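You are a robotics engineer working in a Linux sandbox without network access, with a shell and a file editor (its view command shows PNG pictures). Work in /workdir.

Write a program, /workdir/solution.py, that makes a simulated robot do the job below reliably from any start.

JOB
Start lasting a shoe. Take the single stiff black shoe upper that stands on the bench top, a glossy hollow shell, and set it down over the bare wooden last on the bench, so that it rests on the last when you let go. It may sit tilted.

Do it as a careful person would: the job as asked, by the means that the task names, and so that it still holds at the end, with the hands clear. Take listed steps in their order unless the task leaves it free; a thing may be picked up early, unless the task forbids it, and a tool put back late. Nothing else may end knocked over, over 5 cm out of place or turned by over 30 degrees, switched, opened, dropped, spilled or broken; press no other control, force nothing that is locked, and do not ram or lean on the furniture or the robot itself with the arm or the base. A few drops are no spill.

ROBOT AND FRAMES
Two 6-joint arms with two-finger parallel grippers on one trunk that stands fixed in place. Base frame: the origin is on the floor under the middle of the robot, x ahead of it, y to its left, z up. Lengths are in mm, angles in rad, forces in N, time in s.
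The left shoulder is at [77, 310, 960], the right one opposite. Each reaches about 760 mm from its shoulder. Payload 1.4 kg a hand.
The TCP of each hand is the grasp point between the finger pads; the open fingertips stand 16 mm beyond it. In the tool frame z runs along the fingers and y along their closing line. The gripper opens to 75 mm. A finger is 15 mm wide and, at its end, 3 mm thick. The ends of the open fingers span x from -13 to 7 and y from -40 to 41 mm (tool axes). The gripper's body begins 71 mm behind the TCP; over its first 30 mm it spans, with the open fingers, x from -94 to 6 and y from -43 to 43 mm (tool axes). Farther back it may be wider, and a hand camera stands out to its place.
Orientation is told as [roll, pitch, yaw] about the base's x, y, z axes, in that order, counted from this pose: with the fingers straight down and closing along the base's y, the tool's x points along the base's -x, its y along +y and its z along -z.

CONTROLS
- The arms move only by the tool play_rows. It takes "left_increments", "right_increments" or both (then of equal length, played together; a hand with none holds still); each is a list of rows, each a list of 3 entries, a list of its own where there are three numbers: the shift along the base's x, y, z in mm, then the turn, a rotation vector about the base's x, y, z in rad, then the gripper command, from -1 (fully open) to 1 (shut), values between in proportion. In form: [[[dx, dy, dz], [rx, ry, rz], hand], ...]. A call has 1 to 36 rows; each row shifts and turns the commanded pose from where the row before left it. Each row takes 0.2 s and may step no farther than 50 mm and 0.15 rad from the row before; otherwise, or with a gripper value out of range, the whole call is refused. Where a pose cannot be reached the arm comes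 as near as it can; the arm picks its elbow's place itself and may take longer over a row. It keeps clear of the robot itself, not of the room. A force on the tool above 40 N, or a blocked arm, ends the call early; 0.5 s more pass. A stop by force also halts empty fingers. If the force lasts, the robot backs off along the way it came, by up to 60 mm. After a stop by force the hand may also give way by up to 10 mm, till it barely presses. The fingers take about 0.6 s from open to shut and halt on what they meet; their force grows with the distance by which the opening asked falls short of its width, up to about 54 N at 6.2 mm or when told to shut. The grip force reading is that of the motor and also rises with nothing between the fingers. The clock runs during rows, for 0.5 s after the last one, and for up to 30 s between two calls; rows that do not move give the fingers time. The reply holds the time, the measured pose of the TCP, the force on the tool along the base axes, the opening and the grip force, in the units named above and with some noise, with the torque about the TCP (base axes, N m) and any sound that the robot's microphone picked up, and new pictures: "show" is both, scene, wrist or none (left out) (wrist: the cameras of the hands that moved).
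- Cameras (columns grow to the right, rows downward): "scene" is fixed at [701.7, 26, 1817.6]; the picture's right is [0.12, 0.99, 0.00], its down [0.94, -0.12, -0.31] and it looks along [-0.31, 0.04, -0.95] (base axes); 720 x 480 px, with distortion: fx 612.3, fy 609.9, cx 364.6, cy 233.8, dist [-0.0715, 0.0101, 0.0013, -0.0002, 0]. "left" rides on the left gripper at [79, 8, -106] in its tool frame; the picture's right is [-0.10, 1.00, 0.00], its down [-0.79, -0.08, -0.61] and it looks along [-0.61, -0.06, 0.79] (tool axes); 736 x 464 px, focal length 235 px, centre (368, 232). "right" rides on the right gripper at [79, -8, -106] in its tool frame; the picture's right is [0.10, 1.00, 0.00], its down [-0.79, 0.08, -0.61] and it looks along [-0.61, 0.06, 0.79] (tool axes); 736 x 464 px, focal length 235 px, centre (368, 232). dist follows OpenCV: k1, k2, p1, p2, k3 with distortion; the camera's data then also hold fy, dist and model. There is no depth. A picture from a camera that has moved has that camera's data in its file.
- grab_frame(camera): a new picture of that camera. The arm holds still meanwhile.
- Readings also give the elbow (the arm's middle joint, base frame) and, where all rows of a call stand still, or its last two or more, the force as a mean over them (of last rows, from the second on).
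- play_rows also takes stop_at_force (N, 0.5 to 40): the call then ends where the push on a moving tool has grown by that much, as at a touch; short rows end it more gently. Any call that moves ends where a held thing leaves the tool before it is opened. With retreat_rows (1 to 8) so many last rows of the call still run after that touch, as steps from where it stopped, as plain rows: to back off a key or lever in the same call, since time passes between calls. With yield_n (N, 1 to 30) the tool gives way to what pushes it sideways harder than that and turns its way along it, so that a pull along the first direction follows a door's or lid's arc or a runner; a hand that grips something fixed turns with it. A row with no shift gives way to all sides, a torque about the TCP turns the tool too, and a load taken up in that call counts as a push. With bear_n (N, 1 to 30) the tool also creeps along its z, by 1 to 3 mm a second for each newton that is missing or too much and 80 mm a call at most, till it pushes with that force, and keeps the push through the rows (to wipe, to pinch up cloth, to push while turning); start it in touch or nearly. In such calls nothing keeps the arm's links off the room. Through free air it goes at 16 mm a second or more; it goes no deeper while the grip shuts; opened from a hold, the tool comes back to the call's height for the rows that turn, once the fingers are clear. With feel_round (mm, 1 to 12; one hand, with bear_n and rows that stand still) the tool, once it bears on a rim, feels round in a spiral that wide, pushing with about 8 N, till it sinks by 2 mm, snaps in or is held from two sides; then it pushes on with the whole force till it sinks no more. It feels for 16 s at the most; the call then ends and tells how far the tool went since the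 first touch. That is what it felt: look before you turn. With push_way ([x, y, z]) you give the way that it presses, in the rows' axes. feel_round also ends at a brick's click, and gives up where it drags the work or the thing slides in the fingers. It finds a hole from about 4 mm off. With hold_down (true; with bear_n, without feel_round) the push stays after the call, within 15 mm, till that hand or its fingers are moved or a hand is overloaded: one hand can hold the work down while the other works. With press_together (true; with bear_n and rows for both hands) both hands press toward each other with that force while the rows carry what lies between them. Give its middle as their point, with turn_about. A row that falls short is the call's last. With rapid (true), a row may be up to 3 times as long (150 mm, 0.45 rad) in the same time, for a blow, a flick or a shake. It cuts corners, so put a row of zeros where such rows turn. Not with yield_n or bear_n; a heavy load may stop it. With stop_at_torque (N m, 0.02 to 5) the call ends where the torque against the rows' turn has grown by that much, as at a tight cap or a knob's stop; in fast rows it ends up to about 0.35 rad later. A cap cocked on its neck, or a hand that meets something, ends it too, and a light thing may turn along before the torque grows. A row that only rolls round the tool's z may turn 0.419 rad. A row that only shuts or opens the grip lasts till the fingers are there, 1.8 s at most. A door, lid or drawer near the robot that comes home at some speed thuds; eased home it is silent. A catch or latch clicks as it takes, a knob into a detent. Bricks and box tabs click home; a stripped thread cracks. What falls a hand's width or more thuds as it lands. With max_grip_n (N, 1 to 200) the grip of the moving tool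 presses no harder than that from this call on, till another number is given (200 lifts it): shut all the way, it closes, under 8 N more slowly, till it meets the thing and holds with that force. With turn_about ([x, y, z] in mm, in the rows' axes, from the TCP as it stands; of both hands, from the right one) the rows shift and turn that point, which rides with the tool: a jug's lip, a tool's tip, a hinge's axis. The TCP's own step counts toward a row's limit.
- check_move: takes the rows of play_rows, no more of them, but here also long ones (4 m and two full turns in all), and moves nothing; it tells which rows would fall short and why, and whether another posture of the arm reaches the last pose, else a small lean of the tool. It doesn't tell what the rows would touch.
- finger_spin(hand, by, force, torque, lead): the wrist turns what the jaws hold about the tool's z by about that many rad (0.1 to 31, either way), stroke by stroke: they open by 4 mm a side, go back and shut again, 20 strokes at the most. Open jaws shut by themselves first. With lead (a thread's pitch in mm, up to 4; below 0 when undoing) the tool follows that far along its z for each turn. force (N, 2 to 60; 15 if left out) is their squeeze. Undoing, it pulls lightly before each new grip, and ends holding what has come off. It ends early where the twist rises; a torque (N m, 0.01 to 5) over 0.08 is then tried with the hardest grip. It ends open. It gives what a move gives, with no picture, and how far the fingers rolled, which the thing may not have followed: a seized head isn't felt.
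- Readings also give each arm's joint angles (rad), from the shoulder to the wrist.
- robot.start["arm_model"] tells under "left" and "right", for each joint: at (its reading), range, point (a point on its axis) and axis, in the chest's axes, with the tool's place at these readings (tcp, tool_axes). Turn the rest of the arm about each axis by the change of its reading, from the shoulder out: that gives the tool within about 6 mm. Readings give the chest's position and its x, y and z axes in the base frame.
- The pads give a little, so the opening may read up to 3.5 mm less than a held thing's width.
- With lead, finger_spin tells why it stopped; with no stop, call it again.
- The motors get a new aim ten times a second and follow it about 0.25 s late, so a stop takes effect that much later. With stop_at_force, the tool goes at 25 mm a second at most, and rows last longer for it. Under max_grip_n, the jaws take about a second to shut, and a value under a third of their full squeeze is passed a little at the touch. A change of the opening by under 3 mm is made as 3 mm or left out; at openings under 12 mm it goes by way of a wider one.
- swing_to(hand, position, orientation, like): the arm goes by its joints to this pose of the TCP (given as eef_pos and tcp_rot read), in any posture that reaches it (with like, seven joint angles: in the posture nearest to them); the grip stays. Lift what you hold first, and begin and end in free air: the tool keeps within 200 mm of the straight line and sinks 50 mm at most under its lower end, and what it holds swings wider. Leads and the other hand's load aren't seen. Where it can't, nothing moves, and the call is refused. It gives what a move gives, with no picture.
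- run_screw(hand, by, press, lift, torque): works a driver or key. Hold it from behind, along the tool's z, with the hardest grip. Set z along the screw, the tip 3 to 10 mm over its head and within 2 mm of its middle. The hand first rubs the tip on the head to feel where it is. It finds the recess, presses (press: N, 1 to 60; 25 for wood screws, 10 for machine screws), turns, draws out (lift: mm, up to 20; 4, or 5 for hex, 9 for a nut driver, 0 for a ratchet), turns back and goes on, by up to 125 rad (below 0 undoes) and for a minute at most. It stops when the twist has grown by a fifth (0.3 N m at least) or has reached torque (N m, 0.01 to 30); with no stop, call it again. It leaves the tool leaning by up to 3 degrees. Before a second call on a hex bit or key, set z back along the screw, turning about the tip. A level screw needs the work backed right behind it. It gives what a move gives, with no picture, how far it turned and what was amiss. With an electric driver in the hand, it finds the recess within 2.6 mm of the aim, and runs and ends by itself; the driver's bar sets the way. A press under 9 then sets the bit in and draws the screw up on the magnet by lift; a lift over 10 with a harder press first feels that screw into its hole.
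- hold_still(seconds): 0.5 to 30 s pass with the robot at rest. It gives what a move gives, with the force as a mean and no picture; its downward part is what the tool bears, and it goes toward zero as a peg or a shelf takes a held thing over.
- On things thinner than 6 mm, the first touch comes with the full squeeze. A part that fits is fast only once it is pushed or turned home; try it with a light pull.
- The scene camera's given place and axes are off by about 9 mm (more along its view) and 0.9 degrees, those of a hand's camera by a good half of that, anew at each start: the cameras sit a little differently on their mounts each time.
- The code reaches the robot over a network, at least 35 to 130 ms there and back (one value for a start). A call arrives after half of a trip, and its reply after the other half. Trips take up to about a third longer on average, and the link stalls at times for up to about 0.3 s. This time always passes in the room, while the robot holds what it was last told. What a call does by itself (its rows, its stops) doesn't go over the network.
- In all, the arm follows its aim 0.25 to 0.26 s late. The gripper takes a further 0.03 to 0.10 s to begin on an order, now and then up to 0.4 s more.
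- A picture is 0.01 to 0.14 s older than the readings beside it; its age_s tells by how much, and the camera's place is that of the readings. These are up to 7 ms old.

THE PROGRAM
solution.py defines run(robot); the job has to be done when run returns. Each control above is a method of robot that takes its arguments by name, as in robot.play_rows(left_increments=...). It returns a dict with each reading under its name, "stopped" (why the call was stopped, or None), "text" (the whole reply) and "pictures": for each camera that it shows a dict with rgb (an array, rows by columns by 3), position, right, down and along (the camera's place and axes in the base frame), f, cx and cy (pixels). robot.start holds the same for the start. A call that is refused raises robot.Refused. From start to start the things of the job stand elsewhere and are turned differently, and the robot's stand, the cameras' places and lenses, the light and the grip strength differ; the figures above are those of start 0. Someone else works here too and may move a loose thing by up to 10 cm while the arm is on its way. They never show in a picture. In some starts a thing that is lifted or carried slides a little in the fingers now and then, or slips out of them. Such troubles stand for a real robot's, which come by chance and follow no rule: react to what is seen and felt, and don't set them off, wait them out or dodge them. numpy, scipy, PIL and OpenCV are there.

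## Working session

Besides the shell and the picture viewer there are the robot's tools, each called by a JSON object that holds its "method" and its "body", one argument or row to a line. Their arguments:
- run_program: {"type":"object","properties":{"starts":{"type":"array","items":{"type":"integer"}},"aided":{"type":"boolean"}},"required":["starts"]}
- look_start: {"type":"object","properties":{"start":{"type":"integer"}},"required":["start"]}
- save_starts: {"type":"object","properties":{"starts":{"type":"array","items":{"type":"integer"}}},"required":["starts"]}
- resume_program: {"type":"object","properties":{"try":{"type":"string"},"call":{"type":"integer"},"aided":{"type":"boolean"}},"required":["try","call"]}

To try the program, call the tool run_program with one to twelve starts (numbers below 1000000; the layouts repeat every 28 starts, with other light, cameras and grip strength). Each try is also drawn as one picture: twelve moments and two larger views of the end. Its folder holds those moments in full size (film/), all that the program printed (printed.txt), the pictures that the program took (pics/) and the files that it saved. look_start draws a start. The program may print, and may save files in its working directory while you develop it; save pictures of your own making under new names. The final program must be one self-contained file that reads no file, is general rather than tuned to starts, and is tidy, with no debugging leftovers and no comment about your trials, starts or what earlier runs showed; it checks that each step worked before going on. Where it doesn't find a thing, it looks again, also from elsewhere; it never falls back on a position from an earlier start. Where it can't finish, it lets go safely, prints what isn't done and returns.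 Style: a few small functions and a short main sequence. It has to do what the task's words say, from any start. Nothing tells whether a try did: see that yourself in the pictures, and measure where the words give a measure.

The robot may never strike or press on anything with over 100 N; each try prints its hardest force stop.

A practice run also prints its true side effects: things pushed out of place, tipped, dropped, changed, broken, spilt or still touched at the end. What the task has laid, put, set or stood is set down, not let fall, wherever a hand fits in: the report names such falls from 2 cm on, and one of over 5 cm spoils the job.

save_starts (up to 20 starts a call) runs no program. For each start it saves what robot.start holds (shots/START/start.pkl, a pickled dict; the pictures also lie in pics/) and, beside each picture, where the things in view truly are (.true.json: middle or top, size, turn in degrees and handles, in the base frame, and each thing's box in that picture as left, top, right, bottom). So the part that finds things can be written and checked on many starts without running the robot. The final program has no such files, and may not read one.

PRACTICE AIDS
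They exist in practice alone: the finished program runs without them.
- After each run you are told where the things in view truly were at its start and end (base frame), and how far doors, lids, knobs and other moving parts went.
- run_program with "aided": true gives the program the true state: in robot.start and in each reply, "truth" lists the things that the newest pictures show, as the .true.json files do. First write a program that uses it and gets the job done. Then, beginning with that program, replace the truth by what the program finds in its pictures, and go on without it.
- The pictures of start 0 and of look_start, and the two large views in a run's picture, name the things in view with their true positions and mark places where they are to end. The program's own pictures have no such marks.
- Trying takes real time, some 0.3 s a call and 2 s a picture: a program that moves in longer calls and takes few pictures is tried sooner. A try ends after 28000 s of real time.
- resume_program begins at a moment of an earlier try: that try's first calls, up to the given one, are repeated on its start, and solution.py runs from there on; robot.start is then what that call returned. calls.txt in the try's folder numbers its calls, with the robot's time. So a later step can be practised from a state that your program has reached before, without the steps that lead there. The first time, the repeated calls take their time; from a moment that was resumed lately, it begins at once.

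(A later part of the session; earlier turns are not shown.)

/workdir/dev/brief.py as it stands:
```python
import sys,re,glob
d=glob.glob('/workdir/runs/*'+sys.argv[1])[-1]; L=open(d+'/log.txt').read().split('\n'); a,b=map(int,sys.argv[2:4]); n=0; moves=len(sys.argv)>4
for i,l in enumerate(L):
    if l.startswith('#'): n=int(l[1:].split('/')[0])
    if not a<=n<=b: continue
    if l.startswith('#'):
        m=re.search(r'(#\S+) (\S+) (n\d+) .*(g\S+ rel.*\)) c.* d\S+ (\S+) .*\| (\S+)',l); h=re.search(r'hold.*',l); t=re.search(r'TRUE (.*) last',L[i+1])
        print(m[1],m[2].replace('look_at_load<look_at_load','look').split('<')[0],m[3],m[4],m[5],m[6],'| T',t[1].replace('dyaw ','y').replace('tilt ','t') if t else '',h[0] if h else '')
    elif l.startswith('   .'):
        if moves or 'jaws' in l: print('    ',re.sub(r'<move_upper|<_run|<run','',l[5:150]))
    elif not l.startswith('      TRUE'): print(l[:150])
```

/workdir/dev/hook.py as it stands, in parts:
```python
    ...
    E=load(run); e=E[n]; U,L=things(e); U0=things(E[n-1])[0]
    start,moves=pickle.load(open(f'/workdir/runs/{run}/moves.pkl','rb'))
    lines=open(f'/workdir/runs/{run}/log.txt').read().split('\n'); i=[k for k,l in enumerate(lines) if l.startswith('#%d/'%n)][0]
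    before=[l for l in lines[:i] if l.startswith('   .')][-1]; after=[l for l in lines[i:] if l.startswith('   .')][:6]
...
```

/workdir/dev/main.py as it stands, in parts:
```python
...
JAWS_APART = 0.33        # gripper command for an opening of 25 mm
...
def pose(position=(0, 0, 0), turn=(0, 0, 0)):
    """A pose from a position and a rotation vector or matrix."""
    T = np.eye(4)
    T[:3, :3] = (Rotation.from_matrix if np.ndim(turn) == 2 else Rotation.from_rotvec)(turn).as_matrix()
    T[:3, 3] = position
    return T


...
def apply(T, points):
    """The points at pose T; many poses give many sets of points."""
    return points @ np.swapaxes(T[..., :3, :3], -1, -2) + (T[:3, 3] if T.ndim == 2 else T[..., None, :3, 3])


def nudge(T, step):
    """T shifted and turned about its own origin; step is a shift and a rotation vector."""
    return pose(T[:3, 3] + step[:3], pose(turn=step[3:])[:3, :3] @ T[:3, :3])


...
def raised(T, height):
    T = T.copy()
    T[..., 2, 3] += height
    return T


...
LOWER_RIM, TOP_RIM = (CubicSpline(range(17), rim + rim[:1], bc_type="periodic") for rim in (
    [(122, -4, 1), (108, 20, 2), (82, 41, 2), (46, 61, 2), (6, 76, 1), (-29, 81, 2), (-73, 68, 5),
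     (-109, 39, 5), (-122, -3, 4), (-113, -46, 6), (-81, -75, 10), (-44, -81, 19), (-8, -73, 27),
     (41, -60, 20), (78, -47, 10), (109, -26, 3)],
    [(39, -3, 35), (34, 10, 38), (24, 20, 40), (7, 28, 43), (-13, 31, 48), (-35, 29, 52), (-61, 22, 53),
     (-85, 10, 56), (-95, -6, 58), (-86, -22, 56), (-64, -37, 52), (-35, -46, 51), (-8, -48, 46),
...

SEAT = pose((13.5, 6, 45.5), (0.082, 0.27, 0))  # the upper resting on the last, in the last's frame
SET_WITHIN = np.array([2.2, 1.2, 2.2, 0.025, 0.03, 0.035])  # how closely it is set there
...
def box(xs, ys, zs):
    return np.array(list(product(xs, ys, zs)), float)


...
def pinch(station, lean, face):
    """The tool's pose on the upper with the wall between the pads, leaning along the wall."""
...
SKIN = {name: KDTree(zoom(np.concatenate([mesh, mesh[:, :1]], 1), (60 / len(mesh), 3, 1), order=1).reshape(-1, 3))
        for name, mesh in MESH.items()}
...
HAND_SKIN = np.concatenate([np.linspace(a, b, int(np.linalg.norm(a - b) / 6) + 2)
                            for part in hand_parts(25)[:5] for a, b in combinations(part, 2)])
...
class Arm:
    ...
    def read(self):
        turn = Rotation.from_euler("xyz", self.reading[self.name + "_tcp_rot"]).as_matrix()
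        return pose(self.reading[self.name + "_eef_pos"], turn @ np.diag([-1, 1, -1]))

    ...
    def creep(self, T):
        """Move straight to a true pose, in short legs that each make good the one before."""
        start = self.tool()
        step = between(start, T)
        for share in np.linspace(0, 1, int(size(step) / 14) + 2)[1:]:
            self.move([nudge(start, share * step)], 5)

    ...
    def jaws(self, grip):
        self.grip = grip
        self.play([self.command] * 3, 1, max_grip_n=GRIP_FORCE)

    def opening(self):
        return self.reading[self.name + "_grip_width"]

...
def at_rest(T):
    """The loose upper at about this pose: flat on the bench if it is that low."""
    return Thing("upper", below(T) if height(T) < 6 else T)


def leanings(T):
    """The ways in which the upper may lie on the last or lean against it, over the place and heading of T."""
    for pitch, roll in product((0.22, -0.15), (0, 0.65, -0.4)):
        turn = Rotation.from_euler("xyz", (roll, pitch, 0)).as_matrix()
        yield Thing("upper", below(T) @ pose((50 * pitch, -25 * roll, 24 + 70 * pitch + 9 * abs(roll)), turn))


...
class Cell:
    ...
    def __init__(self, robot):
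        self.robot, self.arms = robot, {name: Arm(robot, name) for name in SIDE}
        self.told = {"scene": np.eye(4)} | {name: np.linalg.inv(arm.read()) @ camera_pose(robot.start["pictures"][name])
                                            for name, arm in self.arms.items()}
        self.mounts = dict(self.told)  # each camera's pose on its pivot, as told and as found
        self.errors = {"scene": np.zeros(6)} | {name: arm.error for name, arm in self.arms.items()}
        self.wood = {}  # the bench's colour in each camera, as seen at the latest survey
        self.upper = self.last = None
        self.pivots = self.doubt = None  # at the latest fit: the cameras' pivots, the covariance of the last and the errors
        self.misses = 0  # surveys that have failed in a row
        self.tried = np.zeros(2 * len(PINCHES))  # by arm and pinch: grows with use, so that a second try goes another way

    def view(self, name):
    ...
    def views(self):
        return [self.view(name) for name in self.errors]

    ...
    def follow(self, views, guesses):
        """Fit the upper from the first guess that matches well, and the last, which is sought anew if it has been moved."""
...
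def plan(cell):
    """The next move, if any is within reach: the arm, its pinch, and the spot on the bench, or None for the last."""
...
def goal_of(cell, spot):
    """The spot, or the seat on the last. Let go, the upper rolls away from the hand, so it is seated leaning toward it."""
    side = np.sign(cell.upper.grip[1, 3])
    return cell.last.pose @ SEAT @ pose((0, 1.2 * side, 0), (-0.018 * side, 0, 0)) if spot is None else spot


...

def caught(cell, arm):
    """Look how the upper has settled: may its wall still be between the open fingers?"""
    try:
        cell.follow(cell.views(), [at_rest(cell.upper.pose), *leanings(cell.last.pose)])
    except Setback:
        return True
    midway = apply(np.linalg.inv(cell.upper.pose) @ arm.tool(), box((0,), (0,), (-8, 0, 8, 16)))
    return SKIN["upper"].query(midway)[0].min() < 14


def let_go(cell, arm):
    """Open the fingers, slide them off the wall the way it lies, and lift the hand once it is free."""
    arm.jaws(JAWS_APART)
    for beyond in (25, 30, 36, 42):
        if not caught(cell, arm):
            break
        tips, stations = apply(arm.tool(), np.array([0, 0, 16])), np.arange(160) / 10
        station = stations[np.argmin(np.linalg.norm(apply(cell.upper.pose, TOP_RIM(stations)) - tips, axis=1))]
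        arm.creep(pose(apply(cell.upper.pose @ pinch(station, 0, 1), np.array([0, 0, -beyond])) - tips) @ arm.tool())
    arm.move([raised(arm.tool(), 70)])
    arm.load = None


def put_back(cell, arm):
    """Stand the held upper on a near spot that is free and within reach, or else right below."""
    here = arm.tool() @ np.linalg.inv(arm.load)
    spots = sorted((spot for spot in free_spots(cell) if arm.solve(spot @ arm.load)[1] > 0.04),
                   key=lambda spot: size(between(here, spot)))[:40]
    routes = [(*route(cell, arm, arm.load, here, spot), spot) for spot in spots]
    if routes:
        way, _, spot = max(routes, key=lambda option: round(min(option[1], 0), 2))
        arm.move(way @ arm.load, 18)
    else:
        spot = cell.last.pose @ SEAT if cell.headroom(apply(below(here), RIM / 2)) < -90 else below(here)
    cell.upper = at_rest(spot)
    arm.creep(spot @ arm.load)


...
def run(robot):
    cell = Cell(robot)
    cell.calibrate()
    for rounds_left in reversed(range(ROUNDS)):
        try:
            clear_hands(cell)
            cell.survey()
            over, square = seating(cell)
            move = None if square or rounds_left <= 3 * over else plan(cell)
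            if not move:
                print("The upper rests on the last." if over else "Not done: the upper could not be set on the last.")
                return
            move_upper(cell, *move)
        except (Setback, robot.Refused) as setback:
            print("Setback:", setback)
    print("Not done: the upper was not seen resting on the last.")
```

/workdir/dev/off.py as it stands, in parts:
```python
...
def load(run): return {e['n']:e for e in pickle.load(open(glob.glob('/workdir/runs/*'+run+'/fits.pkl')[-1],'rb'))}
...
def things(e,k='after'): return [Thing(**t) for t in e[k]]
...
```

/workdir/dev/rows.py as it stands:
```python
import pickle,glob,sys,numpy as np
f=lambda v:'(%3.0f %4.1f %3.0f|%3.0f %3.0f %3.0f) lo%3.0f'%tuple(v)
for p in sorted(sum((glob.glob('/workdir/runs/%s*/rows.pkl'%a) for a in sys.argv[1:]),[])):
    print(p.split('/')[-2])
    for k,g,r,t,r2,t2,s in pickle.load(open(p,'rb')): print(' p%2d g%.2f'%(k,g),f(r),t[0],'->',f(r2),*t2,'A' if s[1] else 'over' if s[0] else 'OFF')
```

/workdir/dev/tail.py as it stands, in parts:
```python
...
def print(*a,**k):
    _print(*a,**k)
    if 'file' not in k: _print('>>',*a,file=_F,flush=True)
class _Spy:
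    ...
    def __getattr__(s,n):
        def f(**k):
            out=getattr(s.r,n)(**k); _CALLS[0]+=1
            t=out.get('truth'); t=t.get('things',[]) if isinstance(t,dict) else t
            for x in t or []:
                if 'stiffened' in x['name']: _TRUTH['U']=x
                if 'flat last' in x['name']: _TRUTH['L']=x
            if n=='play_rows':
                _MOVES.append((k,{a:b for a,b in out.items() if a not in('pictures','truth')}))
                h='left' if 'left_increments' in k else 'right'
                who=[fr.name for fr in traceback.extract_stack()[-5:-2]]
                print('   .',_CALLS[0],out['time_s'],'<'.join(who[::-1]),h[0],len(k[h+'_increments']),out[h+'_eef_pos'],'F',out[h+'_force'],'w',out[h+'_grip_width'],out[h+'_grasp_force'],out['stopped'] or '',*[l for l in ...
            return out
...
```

{"method": "run_program", "body": {
  "starts": [84,85,86,87,91,92,94,95,96,97,100,101],
  "aided": true
}}

```text
start 84: the program ran to its end; ended at 483 s after 446 calls; force stops 0; side effects: none; picture: runs/025_start84/film.png
truly, at the start (base frame, mm): stiffened upper middle [503.0, 181.0, 829.0], turned 149.0 degrees; right-foot square-toed flat last middle [458.0, -217.0, 839.0], turned 107.0 degrees
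truly, at the end (base frame, mm): stiffened upper middle [448.0, -197.0, 870.0], turned 106.0 degrees; right-foot square-toed flat last middle [457.0, -215.0, 839.0], turned 105.0 degrees
truly, parts that move: bench stove knob turns from 0 (shut) to 150 (open) degrees: 0 at the start, 0 to 0 on the way, 0 at the end; pincer handle turns from 0 (shut) to 42 (open) degrees: 10 at the start, 10 to 10 on the way, 10 at the end; heel tack slides from 0 (shut) to 10 (open) mm: 0 at the start, 0 to 0 on the way, 0 at the end

start 85: the program ran to its end; ended at 645 s after 620 calls; force stops 0; side effects: none; picture: runs/025_start85/film.png
truly, at the start (base frame, mm): stiffened upper middle [547.0, 130.0, 829.0], turned 58.0 degrees; right-foot square-toed flat last middle [563.0, -179.0, 839.0], turned -112.0 degrees
truly, at the end (base frame, mm): stiffened upper middle [563.0, -201.0, 870.0], turned -109.0 degrees; right-foot square-toed flat last middle [563.0, -179.0, 839.0], turned -111.0 degrees
truly, parts that move: bench stove knob turns from 0 (shut) to 150 (open) degrees: 0 at the start, 0 to 0 on the way, 0 at the end; pincer handle turns from 0 (shut) to 42 (open) degrees: 10 at the start, 10 to 10 on the way, 10 at the end; heel tack slides from 0 (shut) to 10 (open) mm: 0 at the start, 0 to 0 on the way, 0 at the end

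start 86: the program ran to its end; ended at 556 s after 532 calls; force stops 0; side effects: upper stack on the floor; upper stack was dropped, not set down; picture: runs/025_start86/film.png
truly, at the start (base frame, mm): stiffened upper middle [502.0, 130.0, 829.0], turned -7.0 degrees; right-foot square-toed flat last middle [455.0, -223.0, 839.0], turned 108.0 degrees; lasting margin middle [721.0, -102.0, 901.0], its own corners [[790.0, -63.0, 887.0], [672.0, -78.0, 915.0], [672.0, -131.0, 916.0], [790.0, -131.0, 887.0]], 49% lying open; lasting margin middle [721.0, -248.0, 900.0], its own corners [[790.0, -220.0, 887.0], [672.0, -219.0, 914.0], [672.0, -272.0, 914.0], [790.0, -288.0, 887.0]], 44% lying open
truly, at the end (base frame, mm): stiffened upper middle [274.0, -277.0, 16.0], turned -11.0 degrees; right-foot square-toed flat last middle [454.0, -223.0, 839.0], turned 105.0 degrees
truly, parts that move: bench stove knob turns from 0 (shut) to 150 (open) degrees: 0 at the start, 0 to 0 on the way, 0 at the end; pincer handle turns from 0 (shut) to 42 (open) degrees: 10 at the start, 10 to 10 on the way, 10 at the end; heel tack slides from 0 (shut) to 10 (open) mm: 0 at the start, 0 to 0 on the way, 0 at the end

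start 87: the program ran to its end; ended at 569 s after 437 calls; force stops 0; side effects: upper stack on the floor; upper stack was dropped, not set down; picture: runs/025_start87/film.png
truly, at the start (base frame, mm): stiffened upper middle [530.0, 177.0, 829.0], turned 114.0 degrees; right-foot square-toed flat last middle [546.0, -48.0, 839.0], turned -178.0 degrees; lasting margin middle [771.0, -148.0, 900.0], its own corners [[840.0, -120.0, 887.0], [722.0, -119.0, 914.0], [722.0, -172.0, 914.0], [840.0, -187.0, 887.0]], 44% lying open; pincer handle middle [830.0, -285.0, 809.0], turned to 10.0 degrees (shut 0.0, open 42.0); pincers middle [828.0, -306.0, 809.0], turned 9.0 degrees
truly, at the end (base frame, mm): stiffened upper middle [473.0, -108.0, 16.0], turned 69.0 degrees; right-foot square-toed flat last middle [546.0, -48.0, 839.0], turned -178.0 degrees
truly, parts that move: pincer handle turns from 0 (shut) to 42 (open) degrees: 10 at the start, 10 to 10 on the way, 10 at the end; bench stove knob turns from 0 (shut) to 150 (open) degrees: 0 at the start, 0 to 0 on the way, 0 at the end

start 91: the program ran to its end; ended at 549 s after 466 calls; force stops 0; side effects: upper stack is still touched; picture: runs/025_start91/film.png
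truly, at the start (base frame, mm): stiffened upper middle [557.0, 26.0, 829.0], turned 97.0 degrees; right-foot square-toed flat last middle [528.0, -277.0, 839.0], turned 138.0 degrees
truly, at the end (base frame, mm): stiffened upper middle [249.0, -277.0, 1108.0], turned -119.0 degrees; right-foot square-toed flat last middle [531.0, -278.0, 839.0], turned 133.0 degrees
truly, parts that move: pincer handle turns from 0 (shut) to 42 (open) degrees: 10 at the start, 10 to 10 on the way, 10 at the end

start 92: the program ran to its end; ended at 312 s after 246 calls; force stops 0; side effects: upper stack on the floor; upper stack was dropped, not set down; picture: runs/025_start92/film.png
truly, at the start (base frame, mm): stiffened upper middle [514.0, 211.0, 829.0], turned 126.0 degrees; right-foot square-toed flat last middle [508.0, -149.0, 839.0], turned -131.0 degrees
truly, at the end (base frame, mm): right-foot square-toed flat last middle [508.0, -149.0, 839.0], turned -131.0 degrees
truly, parts that move: bench stove knob turns from 0 (shut) to 150 (open) degrees: 0 at the start, 0 to 0 on the way, 0 at the end; pincer handle turns from 0 (shut) to 42 (open) degrees: 10 at the start, 10 to 10 on the way, 10 at the end

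start 94: the program ran to its end; ended at 281 s after 201 calls; force stops 0; side effects: upper stack is still touched; picture: runs/025_start94/film.png
truly, at the start (base frame, mm): stiffened upper middle [499.0, 238.0, 829.0], turned -120.0 degrees; right-foot square-toed flat last middle [471.0, -174.0, 839.0], turned 129.0 degrees
truly, at the end (base frame, mm): stiffened upper middle [254.0, -326.0, 1108.0], turned -131.0 degrees; right-foot square-toed flat last middle [471.0, -174.0, 839.0], turned 129.0 degrees
truly, parts that move: bench stove knob turns from 0 (shut) to 150 (open) degrees: 0 at the start, 0 to 0 on the way, 0 at the end; pincer handle turns from 0 (shut) to 42 (open) degrees: 10 at the start, 10 to 10 on the way, 10 at the end

start 95: the program ran to its end; ended at 576 s after 528 calls; force stops 0; side effects: none; picture: runs/025_start95/film.png
truly, at the start (base frame, mm): stiffened upper middle [500.0, 160.0, 829.0], turned 12.0 degrees; right-foot square-toed flat last middle [526.0, -158.0, 839.0], turned -142.0 degrees; lasting margin middle [721.0, -148.0, 900.0], its own corners [[790.0, -120.0, 887.0], [672.0, -119.0, 914.0], [672.0, -172.0, 914.0], [790.0, -188.0, 887.0]], 44% lying open
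truly, at the end (base frame, mm): stiffened upper middle [516.0, -178.0, 869.0], turned -142.0 degrees; right-foot square-toed flat last middle [526.0, -158.0, 839.0], turned -142.0 degrees
truly, parts that move: bench stove knob turns from 0 (shut) to 150 (open) degrees: 0 at the start, 0 to 0 on the way, 0 at the end; pincer handle turns from 0 (shut) to 42 (open) degrees: 10 at the start, 10 to 10 on the way, 10 at the end

start 96: the program ran to its end; ended at 422 s after 344 calls; force stops 0; side effects: upper stack on the floor; upper stack was dropped, not set down; picture: runs/025_start96/film.png
truly, at the start (base frame, mm): stiffened upper middle [553.0, 145.0, 829.0], turned 77.0 degrees; right-foot square-toed flat last middle [518.0, -128.0, 839.0], turned 103.0 degrees; lasting margin middle [721.0, -198.0, 900.0], its own corners [[790.0, -170.0, 887.0], [672.0, -169.0, 914.0], [672.0, -222.0, 914.0], [790.0, -238.0, 887.0]], 44% lying open; lasting margin middle [721.0, -52.0, 901.0], its own corners [[790.0, -13.0, 887.0], [672.0, -28.0, 915.0], [672.0, -81.0, 916.0], [790.0, -81.0, 887.0]], 49% lying open
truly, at the end (base frame, mm): stiffened upper middle [196.0, -282.0, 29.0], turned 55.0 degrees; right-foot square-toed flat last middle [518.0, -128.0, 839.0], turned 103.0 degrees
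truly, parts that move: bench stove knob turns from 0 (shut) to 150 (open) degrees: 0 at the start, 0 to 0 on the way, 0 at the end; pincer handle turns from 0 (shut) to 42 (open) degrees: 10 at the start, 10 to 10 on the way, 10 at the end; heel tack slides from 0 (shut) to 10 (open) mm: 0 at the start, 0 to 0 on the way, 0 at the end

start 97: the program ran to its end; ended at 513 s after 503 calls; force stops 0; side effects: none; picture: runs/025_start97/film.png
truly, at the start (base frame, mm): stiffened upper middle [499.0, 122.0, 829.0], turned -131.0 degrees; right-foot square-toed flat last middle [502.0, -200.0, 839.0], turned -4.0 degrees
truly, at the end (base frame, mm): stiffened upper middle [496.0, -179.0, 847.0], turned 4.0 degrees; right-foot square-toed flat last middle [502.0, -200.0, 839.0], turned -4.0 degrees
truly, parts that move: bench stove knob turns from 0 (shut) to 150 (open) degrees: 0 at the start, 0 to 0 on the way, 0 at the end; pincer handle turns from 0 (shut) to 42 (open) degrees: 10 at the start, 10 to 10 on the way, 10 at the end

start 100: the program ran to its end; ended at 415 s after 351 calls; force stops 0; side effects: upper stack on the floor; upper stack was dropped, not set down; picture: runs/025_start100/film.png
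truly, at the start (base frame, mm): stiffened upper middle [560.0, 295.0, 829.0], turned 96.0 degrees; right-foot square-toed flat last middle [482.0, -158.0, 839.0], turned -150.0 degrees
truly, at the end (base frame, mm): right-foot square-toed flat last middle [482.0, -160.0, 839.0], turned -152.0 degrees
truly, parts that move: bench stove knob turns from 0 (shut) to 150 (open) degrees: 0 at the start, 0 to 0 on the way, 0 at the end; pincer handle turns from 0 (shut) to 42 (open) degrees: 10 at the start, 10 to 10 on the way, 10 at the end

start 101: the program ran to its end; ended at 443 s after 394 calls; force stops 0; side effects: upper stack is still touched; picture: runs/025_start101/film.png
truly, at the start (base frame, mm): stiffened upper middle [465.0, 171.0, 829.0], turned -16.0 degrees; right-foot square-toed flat last middle [447.0, -105.0, 839.0], turned -22.0 degrees; lasting margin middle [671.0, -2.0, 901.0], its own corners [[740.0, 37.0, 887.0], [622.0, 22.0, 915.0], [622.0, -31.0, 916.0], [740.0, -30.0, 887.0]], 49% lying open; lasting margin middle [671.0, -148.0, 900.0], its own corners [[740.0, -120.0, 887.0], [622.0, -119.0, 914.0], [622.0, -172.0, 914.0], [740.0, -187.0, 887.0]], 44% lying open
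truly, at the end (base frame, mm): stiffened upper middle [272.0, -335.0, 1129.0], turned 33.0 degrees; right-foot square-toed flat last middle [447.0, -105.0, 839.0], turned -22.0 degrees
truly, parts that move: bench stove knob turns from 0 (shut) to 150 (open) degrees: 0 at the start, 0 to 0 on the way, 0 at the end; pincer handle turns from 0 (shut) to 42 (open) degrees: 10 at the start, 10 to 10 on the way, 10 at the end
```

```bash
cd /workdir/dev && python3 rows.py 025 | cut -c1-120; for s in 86 87 91 92 94 96 100 101; do echo == $s; python3 brief.py 025_start$s 1 200 | grep -v "^ *[0-9]* [0-9.]* " | grep -B6 -m1 "Setback the upper was not" | cut -c1-130 | grep -v "^Setb"; done
```

```text
025_start100
 p16 g0.03 ( 13  3.9  45|  5  15   1) lo 14 [22, 2, 71] -> ( 21 -7.4  40| 35  15   3) lo -0 [30, -22, 59] 5 39 over
 p16 g0.01 ( 13 -1.3  45|  9  15   1) lo 14 [22, -4, 69] -> ( 17 -10.5  41| 36  14   3) lo  2 [25, -24, 59] 5 39 over
 p15 g0.00 ( 14  5.1  45|  6  15   0) lo 13 [22, 2, 70] -> ( 13  5.5  46| 12  15   1) lo 16 [21, 0, 70] 0 20 A
025_start101
 p 1 g0.07 ( 13  7.0  44|  4  15   1) lo 13 [18, 6, 69] -> ( 13  8.6  45|  5  14   1) lo 15 [17, 7, 69] 2 15 A
 p 8 g0.03 ( 15  1.8  46|  8  16   1) lo 14 [20, -1, 72] -> ( 15  1.5  45| 22  16  -1) lo  9 [18, -8, 69] 0 27 A
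 p 8 g0.03 ( 13  7.0  45|  4  15   1) lo 13 [17, 7, 70] -> ( -4 14.2  22|-15   2   9) lo  4 [-7, 22, 47] 9 14 over
 p37 g0.46 ( 14 12.9  46|  0  15   0) lo 15 [19, 16, 71] -> ( 16 19.1  39|-24  16   1) lo  3 [19, 33, 61] 2 29 over
 p 2 g0.00 ( 15  7.0  46|  4  15   1) lo 15 [19, 6, 71] -> ( 15  6.9  46|  4  15   1) lo 15 [19, 6, 70] 1 16 A
025_start84
 p14 g0.01 ( 13  5.3  46|  6  15   1) lo 14 [24, 3, 71] -> ( 14  4.2  46| 14  16   1) lo 12 [25, -1, 69] 1 22 A
 p19 g0.04 ( 14 -2.3  46|  9  16   1) lo 14 [24, -5, 69] -> ( 14 -3.2  45| 30  16   1) lo  5 [24, -16, 65] 1 35 over
 p19 g0.04 ( 14  4.3  47|  6  16   1) lo 14 [22, 4, 70] -> ( 14  4.4  46| 11  16   1) lo 12 [23, 2, 69] 1 20 A
 p19 g0.05 ( 14 -1.6  47|  9  15   0) lo 15 [23, -3, 70] -> ( 15 -4.3  45| 29  16   1) lo  5 [25, -15, 65] 2 35 over
 p19 g0.04 ( 13  4.9  46|  6  16   1) lo 13 [23, 4, 70] -> ( 14  4.7  46| 10  17   0) lo 11 [23, 2, 69] 2 19 A
 p19 g0.01 ( 13 10.6  46|  2  16   0) lo 14 [22, 11, 70] -> ( 11 12.6  43|-19  15   2) lo 11 [18, 22, 65] 2 24 over
 p19 g0.08 ( 12  5.1  46|  6  16   0) lo 13 [21, 4, 69] -> ( 11  5.9  47|  6  15  -0) lo 15 [20, 4, 70] 1 17 A
025_start85
 p13 g0.04 ( 14  6.4  46|  4  16   0) lo 13 [20, 6, 72] -> ( 11 11.5  42|  7  15   1) lo 11 [18, 6, 68] 0 16 A
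 p11 g0.04 ( 13  0.6  46|  7  15   1) lo 14 [19, -1, 70] -> ( 11  3.2  44| 21  16   0) lo  8 [17, -8, 69] 1 26 A
 p10 g0.05 ( 13  7.4  46|  4  15  -1) lo 14 [19, 9, 68] -> (  6 19.3  37|-23  15   7) lo  2 [12, 30, 59] 6 27 over
 p12 g0.09 ( 12  1.7  47|  8  16   0) lo 15 [19, -1, 73] -> ( 10  3.1  43| 20  15   0) lo  9 [17, -7, 69] 1 25 A
 p 4 g0.04 ( 14  8.2  46|  4  16   1) lo 14 [20, 6, 71] -> ( 12 11.6  43|  7  15   1) lo 13 [19, 7, 69] 0 16 A
 p11 g0.03 ( 13  2.2  47|  8  15   1) lo 15 [20, 1, 70] -> ( 12  5.5  46| 16  15   1) lo 14 [19, -2, 70] 1 22 A
 p10 g0.01 ( 13  7.7  48|  4  15   1) lo 17 [21, 8, 70] -> ( 13 10.9  46|  5  16   3) lo 14 [21, 8, 70] 2 16 A
025_start86
 p19 g0.04 ( 15  4.6  45|  6  15   1) lo 13 [23, 5, 71] -> ( 13  3.1  45|  9  16  -0) lo 12 [23, 3, 69] 1 19 A
 p19 g0.06 ( 12 -1.5  46|  9  16   0) lo 13 [21, -2, 69] -> ( 11 -17.2  38| 41  10   5) lo  1 [19, -32, 58] 8 43 over
 p19 g0.10 ( 12  5.1  46|  6  16   1) lo 13 [20, 6, 67] -> ( 14  2.9  47|  7  16   0) lo 13 [23, 4, 70] 3 18 A
 p19 g0.04 ( 14 -1.5  46| 10  15   0) lo 14 [21, -2, 69] -> ( 15 -7.8  43| 30  16   1) lo  4 [24, -18, 64] 3 34 over
 p19 g0.06 ( 14  4.9  46|  6  16   1) lo 14 [21, 6, 68] -> ( 14  3.1  46|  6  16   0) lo 13 [22, 4, 70] 3 18 A
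025_start87
 p13 g0.28 ( 13  6.9  46|  3  15   3) lo 15 [23, 11, 73] -> ( 12 12.6  42|-17  18   6) lo  5 [22, 22, 64] 6 25 over
 p12 g0.02 ( 15  2.0  46|  7  15  -0) lo 15 [29, 2, 71] -> ( 19  4.8  42| 12  17  -1) lo  7 [31, 0, 67] 1 22 A
 p12 g0.00 ( 13  7.9  46|  3  15   0) lo 15 [25, 11, 71] -> ( 17 14.2  43|-25  16   2) lo  5 [25, 29, 62] 2 30 over
 p12 g0.02 ( 15 14.4  45|  0  15   0) lo 13 [26, 17, 68] -> ( 21 15.6  42|-24  15  -1) lo  6 [26, 29, 62] 0 29 over
 p16 g0.02 ( 13  5.0  46|  7  15   1) lo 15 [22, 3, 70] -> ( 14  3.0  46| 14  15   0) lo 14 [23, -1, 69] 2 21 A
025_start91
 p16 g0.03 ( 15  4.1  47|  6  15   1) lo 15 [24, 4, 69] -> ( 15  2.6  44|  9  16   3) lo 11 [26, 2, 68] 4 19 A
 p15 g0.08 ( 13 -0.9  44| 10  15   1) lo 13 [24, -4, 67] -> ( 14 -4.3  43| 31  16   2) lo  3 [26, -15, 65] 3 34 over
 p16 g0.04 ( 13  3.9  46|  6  15  -1) lo 14 [25, 4, 67] -> ( 12  3.6  45| 11  16   3) lo 12 [27, 0, 68] 2 20 A
 p16 g0.06 ( 12 -1.4  46|  9  15   2) lo 15 [24, -1, 65] -> ( 15 -3.7  44|  8  17   6) lo  8 [28, -2, 68] 8 19 A
 p16 g0.05 ( 13  4.1  47|  6  15  -1) lo 15 [23, 3, 67] -> ( 10  6.4  47| 11  16   4) lo 15 [26, 1, 69] 2 20 A
025_start92
 p13 g0.00 ( 15  8.3  47|  4  15   1) lo 15 [22, 7, 71] -> ( 15  8.6  44|  3  16   1) lo 12 [23, 8, 70] 2 17 A
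025_start94
 p13 g0.23 ( 14  6.1  46|  5  16   1) lo 14 [26, 5, 71] -> ( 19  4.9  42| 10  16   0) lo  8 [30, 2, 67] 1 21 A
025_start95
 p 4 g0.00 ( 13  7.5  46|  4  16   1) lo 13 [23, 4, 71] -> ( 14  5.8  44| 17  16  -0) lo  9 [24, -3, 69] 0 25 A
 p12 g0.01 ( 14  2.2  47|  7  15   0) lo 15 [24, 0, 70] -> ( 19  5.1  44| 28  17   0) lo  3 [29, -10, 66] 0 33 over
 p 4 g0.02 ( 15  6.8  46|  4  15   0) lo 15 [24, 4, 71] -> ( 15  8.0  44| 18  17   1) lo  8 [25, -3, 69] 0 25 A
 p11 g0.01 ( 12  1.2  47|  7  16  -0) lo 15 [23, 0, 70] -> ( 18  0.4  45| 29  17  -0) lo  4 [27, -12, 66] 1 33 over
 p16 g0.00 ( 13  5.6  46|  6  15   1) lo 14 [22, 3, 70] -> ( 12  4.4  46| 14  16   2) lo 12 [23, -1, 69] 2 21 A
 p16 g0.00 ( 13 -0.1  45| 10  16   1) lo 13 [23, -4, 68] -> ( 16 -3.1  44| 31  16   2) lo  4 [25, -15, 65] 2 35 over
 p10 g0.09 ( 12  8.3  46|  4  16   1) lo 13 [21, 9, 67] -> ( 10  9.6  46|  2  15  -0) lo 15 [20, 10, 69] 0 15 A
025_start96
 p15 g0.02 ( 14  5.6  46|  6  15   1) lo 14 [24, 4, 72] -> ( 15  4.9  44| 11  17   0) lo 10 [25, 1, 69] 1 20 A
 p19 g0.03 ( 13 10.2  46|  2  15   0) lo 15 [23, 11, 71] -> ( 18 12.6  44|-26  17   3) lo  4 [25, 26, 63] 3 31 over
 p19 g0.08 ( 12  5.6  46|  6  16   1) lo 13 [21, 4, 69] -> ( 14  5.2  47|  9  17   1) lo 13 [23, 3, 69] 2 19 A
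025_start97
 p 1 g0.03 ( 13  7.1  45|  4  16   1) lo 13 [18, 6, 70] -> (  5 16.9  35|-22  12   6) lo  5 [6, 27, 57] 7 25 over
 p 1 g0.00 ( 14 13.1  47|  0  15   1) lo 16 [18, 12, 72] -> (  6 17.7  35|-22  13   6) lo  4 [8, 29, 58] 7 26 over
 p 1 g0.00 ( 14  6.9  45|  4  15   1) lo 15 [18, 4, 70] -> ( 13  8.3  44|  7  14   0) lo 15 [17, 4, 69] 1 16 A
 p 1 g0.03 ( 14  1.5  46|  7  15   2) lo 15 [22, 0, 71] -> ( 18  2.2  45| 11  16   4) lo 11 [24, -1, 69] 5 19 A
 p 1 g0.00 ( 13  7.0  47|  4  15   1) lo 15 [19, 6, 71] -> ( 11 10.6  43|  5  13  -0) lo 16 [15, 8, 67] 0 14 A
 p 1 g0.06 ( 12  1.4  45|  7  15   1) lo 13 [19, -3, 68] -> ( 13 -49.9  31| 36   8  21) lo  2 [21, -63, 53] 24 34 OFF
 p21 g0.00 ( 15  7.3  45|  4  15   1) lo 14 [20, 6, 71] -> ( -5 14.5  20|-13   1   8) lo  3 [-7, 21, 47] 8 14 over
== 86
#82/492 look n1 g0.01 rel(14 10 47|2 15 1) 0.98 0.89 | T c[21, 13, 69] y1 t16 hold(-2 2 -1|-2 -5 -5)
#83/496 caught n2 g0.00 rel(12 11 45|-17 14 3) 0.96 0.79 | T c[18, 23, 65] y3 t24 
#84/504 caught n2 g0.00 rel(16 20 53|-43 21 5) 0.98 0.59 | T c[19, 43, 64] y5 t48 
#85/511 caught n7 g0.00 rel(16 1 68|-3 21 1) 0.13 1.00 | T c[-6, 188, -784] y-116 t167 
#86/515 caught n7 g0.00 rel(7 37 61|-52 22 5) 0.16 0.88 | T c[-6, 188, -784] y-116 t167 
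#87/522 survey n7 g0.00 rel(25 3 73|-4 21 1) 0.11 0.97 | T c[-6, 188, -784] y-116 t167 
== 87
#66/390 look n3 g0.02 rel(13 11 46|3 15 1) 0.92 0.48 | T c[24, 10, 69] y2 t17 hold(-0 -1 -1|-0 -1 -7)
#67/394 caught n7 g0.00 rel(15 13 42|-21 17 4) 0.73 0.93 | T c[25, 24, 64] y2 t28 
#68/402 caught n9 g0.00 rel(37 60 75|-28 5 -7) 0.66 1.00 | T c[46, 79, 90] y2 t28 
#69/406 caught n8 g0.00 rel(34 -18 38|-0 29 -6) 0.15 0.74 | T c[47, 81, 93] y2 t28 
#70/410 caught n9 g0.00 rel(23 1 47|-33 11 4) 0.15 0.43 | T c[46, 86, 99] y2 t29 
#71/417 survey n9 g0.00 rel(7 40 96|-19 21 2) 0.10 0.37 | T c[305, 275, 318] y47 t9 
== 91
#70/415 look n2 g0.14 rel(12 11 47|3 15 -1) 0.88 0.61 | T c[22, 10, 63] y-2 t17 hold(1 -2 -1|-3 0 -6)
#71/419 caught n4 g0.00 rel(8 14 47|-22 14 6) 0.99 0.93 | T c[14, 27, 62] y4 t26 
#72/427 caught n8 g0.00 rel(30 62 70|-26 12 2) 0.99 0.92 | T c[32, 77, 84] y2 t30 
#73/435 caught n7 g0.00 rel(31 23 40|-22 17 5) 0.13 0.85 | T c[48, 133, 111] y1 t31 
#74/439 caught n7 g0.00 rel(30 28 41|-23 17 4) 0.12 0.90 | T c[51, 141, 110] y1 t31 
#75/446 survey n9 g0.00 rel(35 98 77|-30 -8 -24) 0.18 0.37 | T c[159, 236, 307] y94 t8 
== 92
#29/170 look n1 g0.05 rel(13 1 46|7 16 1) 0.98 0.83 | T c[21, -1, 68] y2 t18 hold(-1 3 -0|-1 -2 2)
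#30/174 caught n1 g0.00 rel(17 -3 46|30 16 1) 0.92 0.89 | T c[25, -15, 65] y2 t33 
#31/182 caught n1 g0.00 rel(19 -32 55|37 19 16) 0.99 0.89 | T c[32, -43, 71] y18 t41 
#32/189 caught n1 g0.00 rel(29 -61 62|45 21 32) 0.92 0.96 | T c[47, -71, 75] y35 t49 
#33/196 caught n1 g0.00 rel(47 -88 56|47 18 49) 0.96 0.86 | T c[68, -93, 70] y52 t49 
#34/206 survey n7 g0.00 rel(-3 -1 97|-19 23 -0) 0.11 0.97 | T c[145, -151, -784] y-11 t167 
== 94
#22/129 look n1 g0.08 rel(14 10 48|2 16 0) 1.00 0.87 | T c[21, 13, 69] y-1 t16 hold(1 -2 -1|-1 0 -6)
#23/133 caught n1 g0.00 rel(9 12 45|-19 14 1) 0.94 0.84 | T c[16, 24, 65] y1 t24 
#24/141 caught n7 g0.00 rel(28 50 63|-27 12 -4) 0.31 0.82 | T c[36, 65, 86] y-3 t30 
#25/145 caught n7 g0.00 rel(24 46 53|-9 8 4) 0.22 1.00 | T c[36, 71, 87] y-3 t30 
#26/149 caught n7 g0.00 rel(24 41 51|-13 7 9) 0.20 0.92 | T c[39, 74, 89] y-3 t30 
#27/156 survey n8 g0.00 rel(-40 -5 20|5 -24 -8) 0.10 0.63 | T c[19, 262, 307] y100 t13 
== 96
#48/287 look n1 g0.02 rel(16 11 47|2 15 1) 0.97 0.84 | T c[24, 10, 70] y1 t16 hold(-1 3 1|-1 -1 -5)
#49/291 caught n2 g0.00 rel(17 10 46|-18 15 1) 0.98 0.80 | T c[24, 21, 66] y1 t25 
#50/299 caught n7 g0.00 rel(39 50 70|-22 17 -1) 0.57 0.97 | T c[47, 66, 91] y-2 t32 
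#51/303 caught n7 g0.00 rel(37 49 65|-23 14 -0) 0.32 0.92 | T c[50, 71, 94] y-2 t32 
#52/307 caught n7 g0.00 rel(38 52 66|-25 12 2) 0.36 0.88 | T c[50, 76, 95] y-2 t31 
#53/314 survey n7 g0.00 rel(2 -7 63|-18 17 1) 0.13 0.95 | T c[-78, 348, -771] y-48 t0 
== 100
#50/294 look n1 g0.04 rel(13 1 46|7 16 1) 0.92 0.81 | T c[21, -1, 70] y1 t17 hold(3 2 -1|-2 -1 2)
#51/298 caught n2 g0.00 rel(14 -0 46|27 16 -0) 0.87 0.67 | T c[22, -12, 67] y1 t30 
#52/306 caught n7 g0.00 rel(31 -26 56|45 16 7) 0.27 0.90 | T c[39, -58, 82] y0 t40 
#53/310 caught n7 g0.00 rel(31 -30 57|45 16 7) 0.28 0.81 | T c[40, -63, 84] y0 t40 
#54/314 caught n7 g0.00 rel(35 -39 59|41 13 6) 0.17 0.84 | T c[42, -68, 89] y0 t40 
#55/321 survey n7 g0.00 rel(48 9 66|-24 25 -6) 0.12 0.96 | T c[82, 93, -778] y72 t158 
== 101
#58/342 look n1 g0.02 rel(14 1 46|7 15 1) 1.00 0.91 | T c[18, -2, 71] y2 t16 hold(-1 -3 -0|-1 -1 1)
#59/346 caught n1 g0.00 rel(13 -2 43|33 14 -3) 0.95 0.92 | T c[14, -17, 65] y-2 t36 
#60/354 caught n8 g0.00 rel(16 -62 60|33 14 -4) 0.87 0.79 | T c[22, -78, 81] y-3 t36 
#61/358 caught n8 g0.00 rel(-22 18 24|-0 -23 7) 0.13 0.59 | T c[23, -83, 80] y-3 t35 
#62/362 caught n9 g0.00 rel(-28 15 23|-0 -24 7) 0.13 0.57 | T c[23, -89, 81] y-3 t35 
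#63/369 survey n9 g0.00 rel(10 -3 47|33 15 -2) 0.12 0.52 | T c[-95, -223, 326] y69 t35 
```

```bash
cd /workdir/dev && cat > hang.py <<'E'
from off import *
import matplotlib; matplotlib.use('Agg'); import matplotlib.pyplot as plt
fig,ax=plt.subplots(2,4,figsize=(16,8))
for c,(run,n,h) in enumerate((('025_start91',71,'right'),('025_start91',72,'right'),('025_start92',30,'right'),('025_start92',32,'right'))):
    e=load(run)[n]; U,L=things(e); start,moves=pickle.load(open(f'/workdir/runs/{run}/moves.pkl','rb'))
    lines=open(f'/workdir/runs/{run}/log.txt').read().split('\n'); i=[k for k,l in enumerate(lines) if l.startswith('#%d/'%n)][0]
    b=[l for l in lines[:i] if l.startswith('   .')][-1].split(); t=float(b[2]); k,o=[m for m in moves if m[1]['time_s']==t][0]; h='left' if 'left_increments' in k else 'right'
    R=Rotation.from_euler('xyz',o[h+'_tcp_rot']).as_matrix(); tool=nudge(pose(o[h+'_eef_pos'],R@np.diag([-1,1,-1])),e['errs'][1 if h=='left' else 2])
    P=apply(np.linalg.inv(tool)@U.pose,SKIN['upper'].data); print(o[h+'_grip_width'])
    for r,(a,bb,m) in enumerate(((1,2,(P[:,0]>-45)&(P[:,0]<10)),(0,2,np.abs(P[:,1])<16))):
        sc=ax[r,c].scatter(P[m,a],-P[m,bb],c=P[m,1-a],s=4); plt.colorbar(sc)
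        ax[r,c].scatter(HAND_SKIN[:,a],-HAND_SKIN[:,bb],s=1,c='r'); ax[r,c].set_aspect('equal'); ax[r,c].set_xlim(-90,70); ax[r,c].set_ylim(-50,90)
plt.tight_layout(); plt.savefig('a.png',dpi=80)
E
python3 hang.py || echo nompl; python3 - <<'E'
import cv2,numpy as np
ims=[cv2.imread(f'/workdir/runs/025_start{s}/o{n:02d}.jpg') for s,n in ((91,70),(91,71),(91,72),(92,29),(92,30),(92,32))]
c=[cv2.resize(i[120:400,1472+220:1472+560],None,fx=1.4,fy=1.4) for i in ims]
cv2.imwrite('b.png',np.vstack([np.hstack(c[:3]),np.hstack(c[3:])]))
E
```

```text
nomplTraceback (most recent call last):
  File "/workdir/dev/hang.py", line 2, in <module>
    import matplotlib; matplotlib.use('Agg'); import matplotlib.pyplot as plt
    ^^^^^^^^^^^^^^^^^
ModuleNotFoundError: No module named 'matplotlib'
```

View /workdir/dev/b.png

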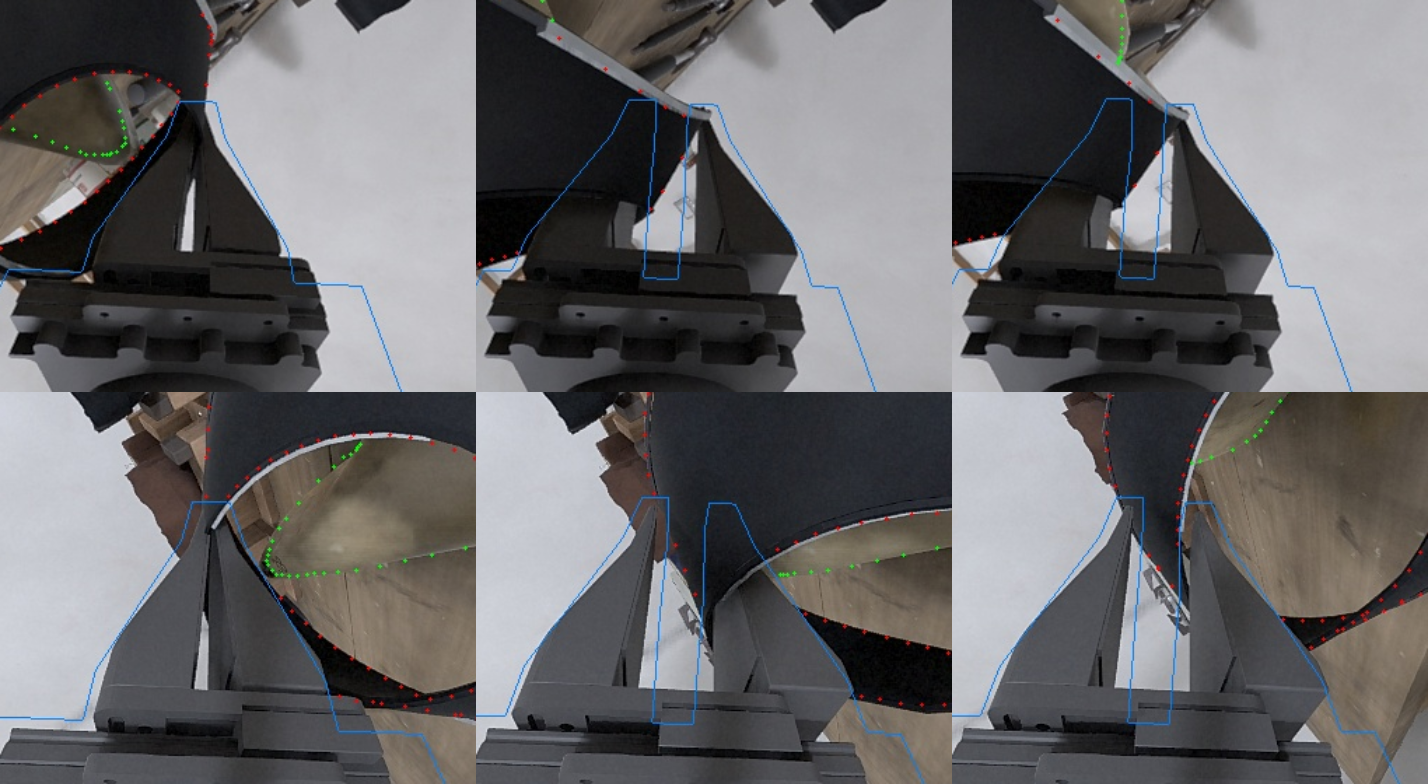

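```bash
cd /workdir/dev && python3 - <<'E'
s=open('main.py').read()
def rep(a,b):
    global s
    assert s.count(a)==1,(s.count(a),a)
    s=s.replace(a,b)
rep("SEAT = pose((13.5, 6, 45.5), (0.082, 0.27, 0))","SEAT = pose((15.5, 5.1, 45.5), (0.082, 0.28, 0))")
rep('''    """The spot, or the seat on the last. Let go, the upper rolls away from the hand, so it is seated leaning toward it."""
    side = np.sign(cell.upper.grip[1, 3])
    return cell.last.pose @ SEAT @ pose((0, 1.2 * side, 0), (-0.018 * side, 0, 0)) if spot is None else spot
''','''    return cell.last.pose @ pose((0, cell.trim, 0)) @ SEAT if spot is None else spot
''')
rep('''        self.misses = 0  # surveys that have failed in a row
''','''        self.misses = 0  # surveys that have failed in a row
        self.trim = 0.0  # mm by which the seat is moved across the last, away from where the upper has rolled off
''')
a=s.index("def caught"); b=s.index("def put_back")
s=s[:a]+'''def caught(cell, arm):
    """Look how the upper has settled: may its wall still be between the open fingers?"""
    try:
        cell.follow(cell.views(), [at_rest(cell.upper.pose), *leanings(cell.last.pose)])
    except Setback:
        return True
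    gap = apply(np.linalg.inv(cell.upper.pose) @ arm.tool(), box((0,), range(-35, 36, 7), range(-12, 17, 7)))
    return SKIN["upper"].query(gap)[0].min() < 8


def let_go(cell, arm):
    """Open the outer finger wide, so that the wall cannot jam; slide the inner one out the way the wall lies, then lift."""
    outward = np.sign(arm.load[2, 1])
    if arm.grip > -1:
        arm.jaws(JAWS_APART)
        tool = arm.tool()
        for arm.grip in np.linspace(JAWS_APART, -1, 5)[1:]:
            arm.move([tool @ pose((0, outward * 18.75 * (JAWS_APART - arm.grip), 0))], 5)
    for beyond in (25, 30, 36, 42):
        if not caught(cell, arm):
            break
        tip, stations = apply(arm.tool(), np.array([0, -25 * outward, 16])), np.arange(160) / 10
        station = stations[np.argmin(np.linalg.norm(apply(cell.upper.pose, TOP_RIM(stations)) - tip, axis=1))]
        arm.creep(pose(apply(cell.upper.pose @ pinch(station, 0, 1), np.array([0, 0, -beyond])) - tip) @ arm.tool())
    arm.move([raised(arm.tool(), 70)])
    arm.load = None


'''+s[b:]
rep('''            move = None if square or rounds_left <= 3 * over else plan(cell)
''','''            cell.trim = np.clip(cell.trim - over * 1.5 * np.sign(cell.last.pose[:3, 1] @ cell.upper.pose[:3, 2]), -3, 3)
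            move = None if square or rounds_left <= 3 * over else plan(cell)
''')
open('main.py','w').write(s)
E
cat main.py tail.py exp.py > ../solution.py
```

```text
(no output)
```

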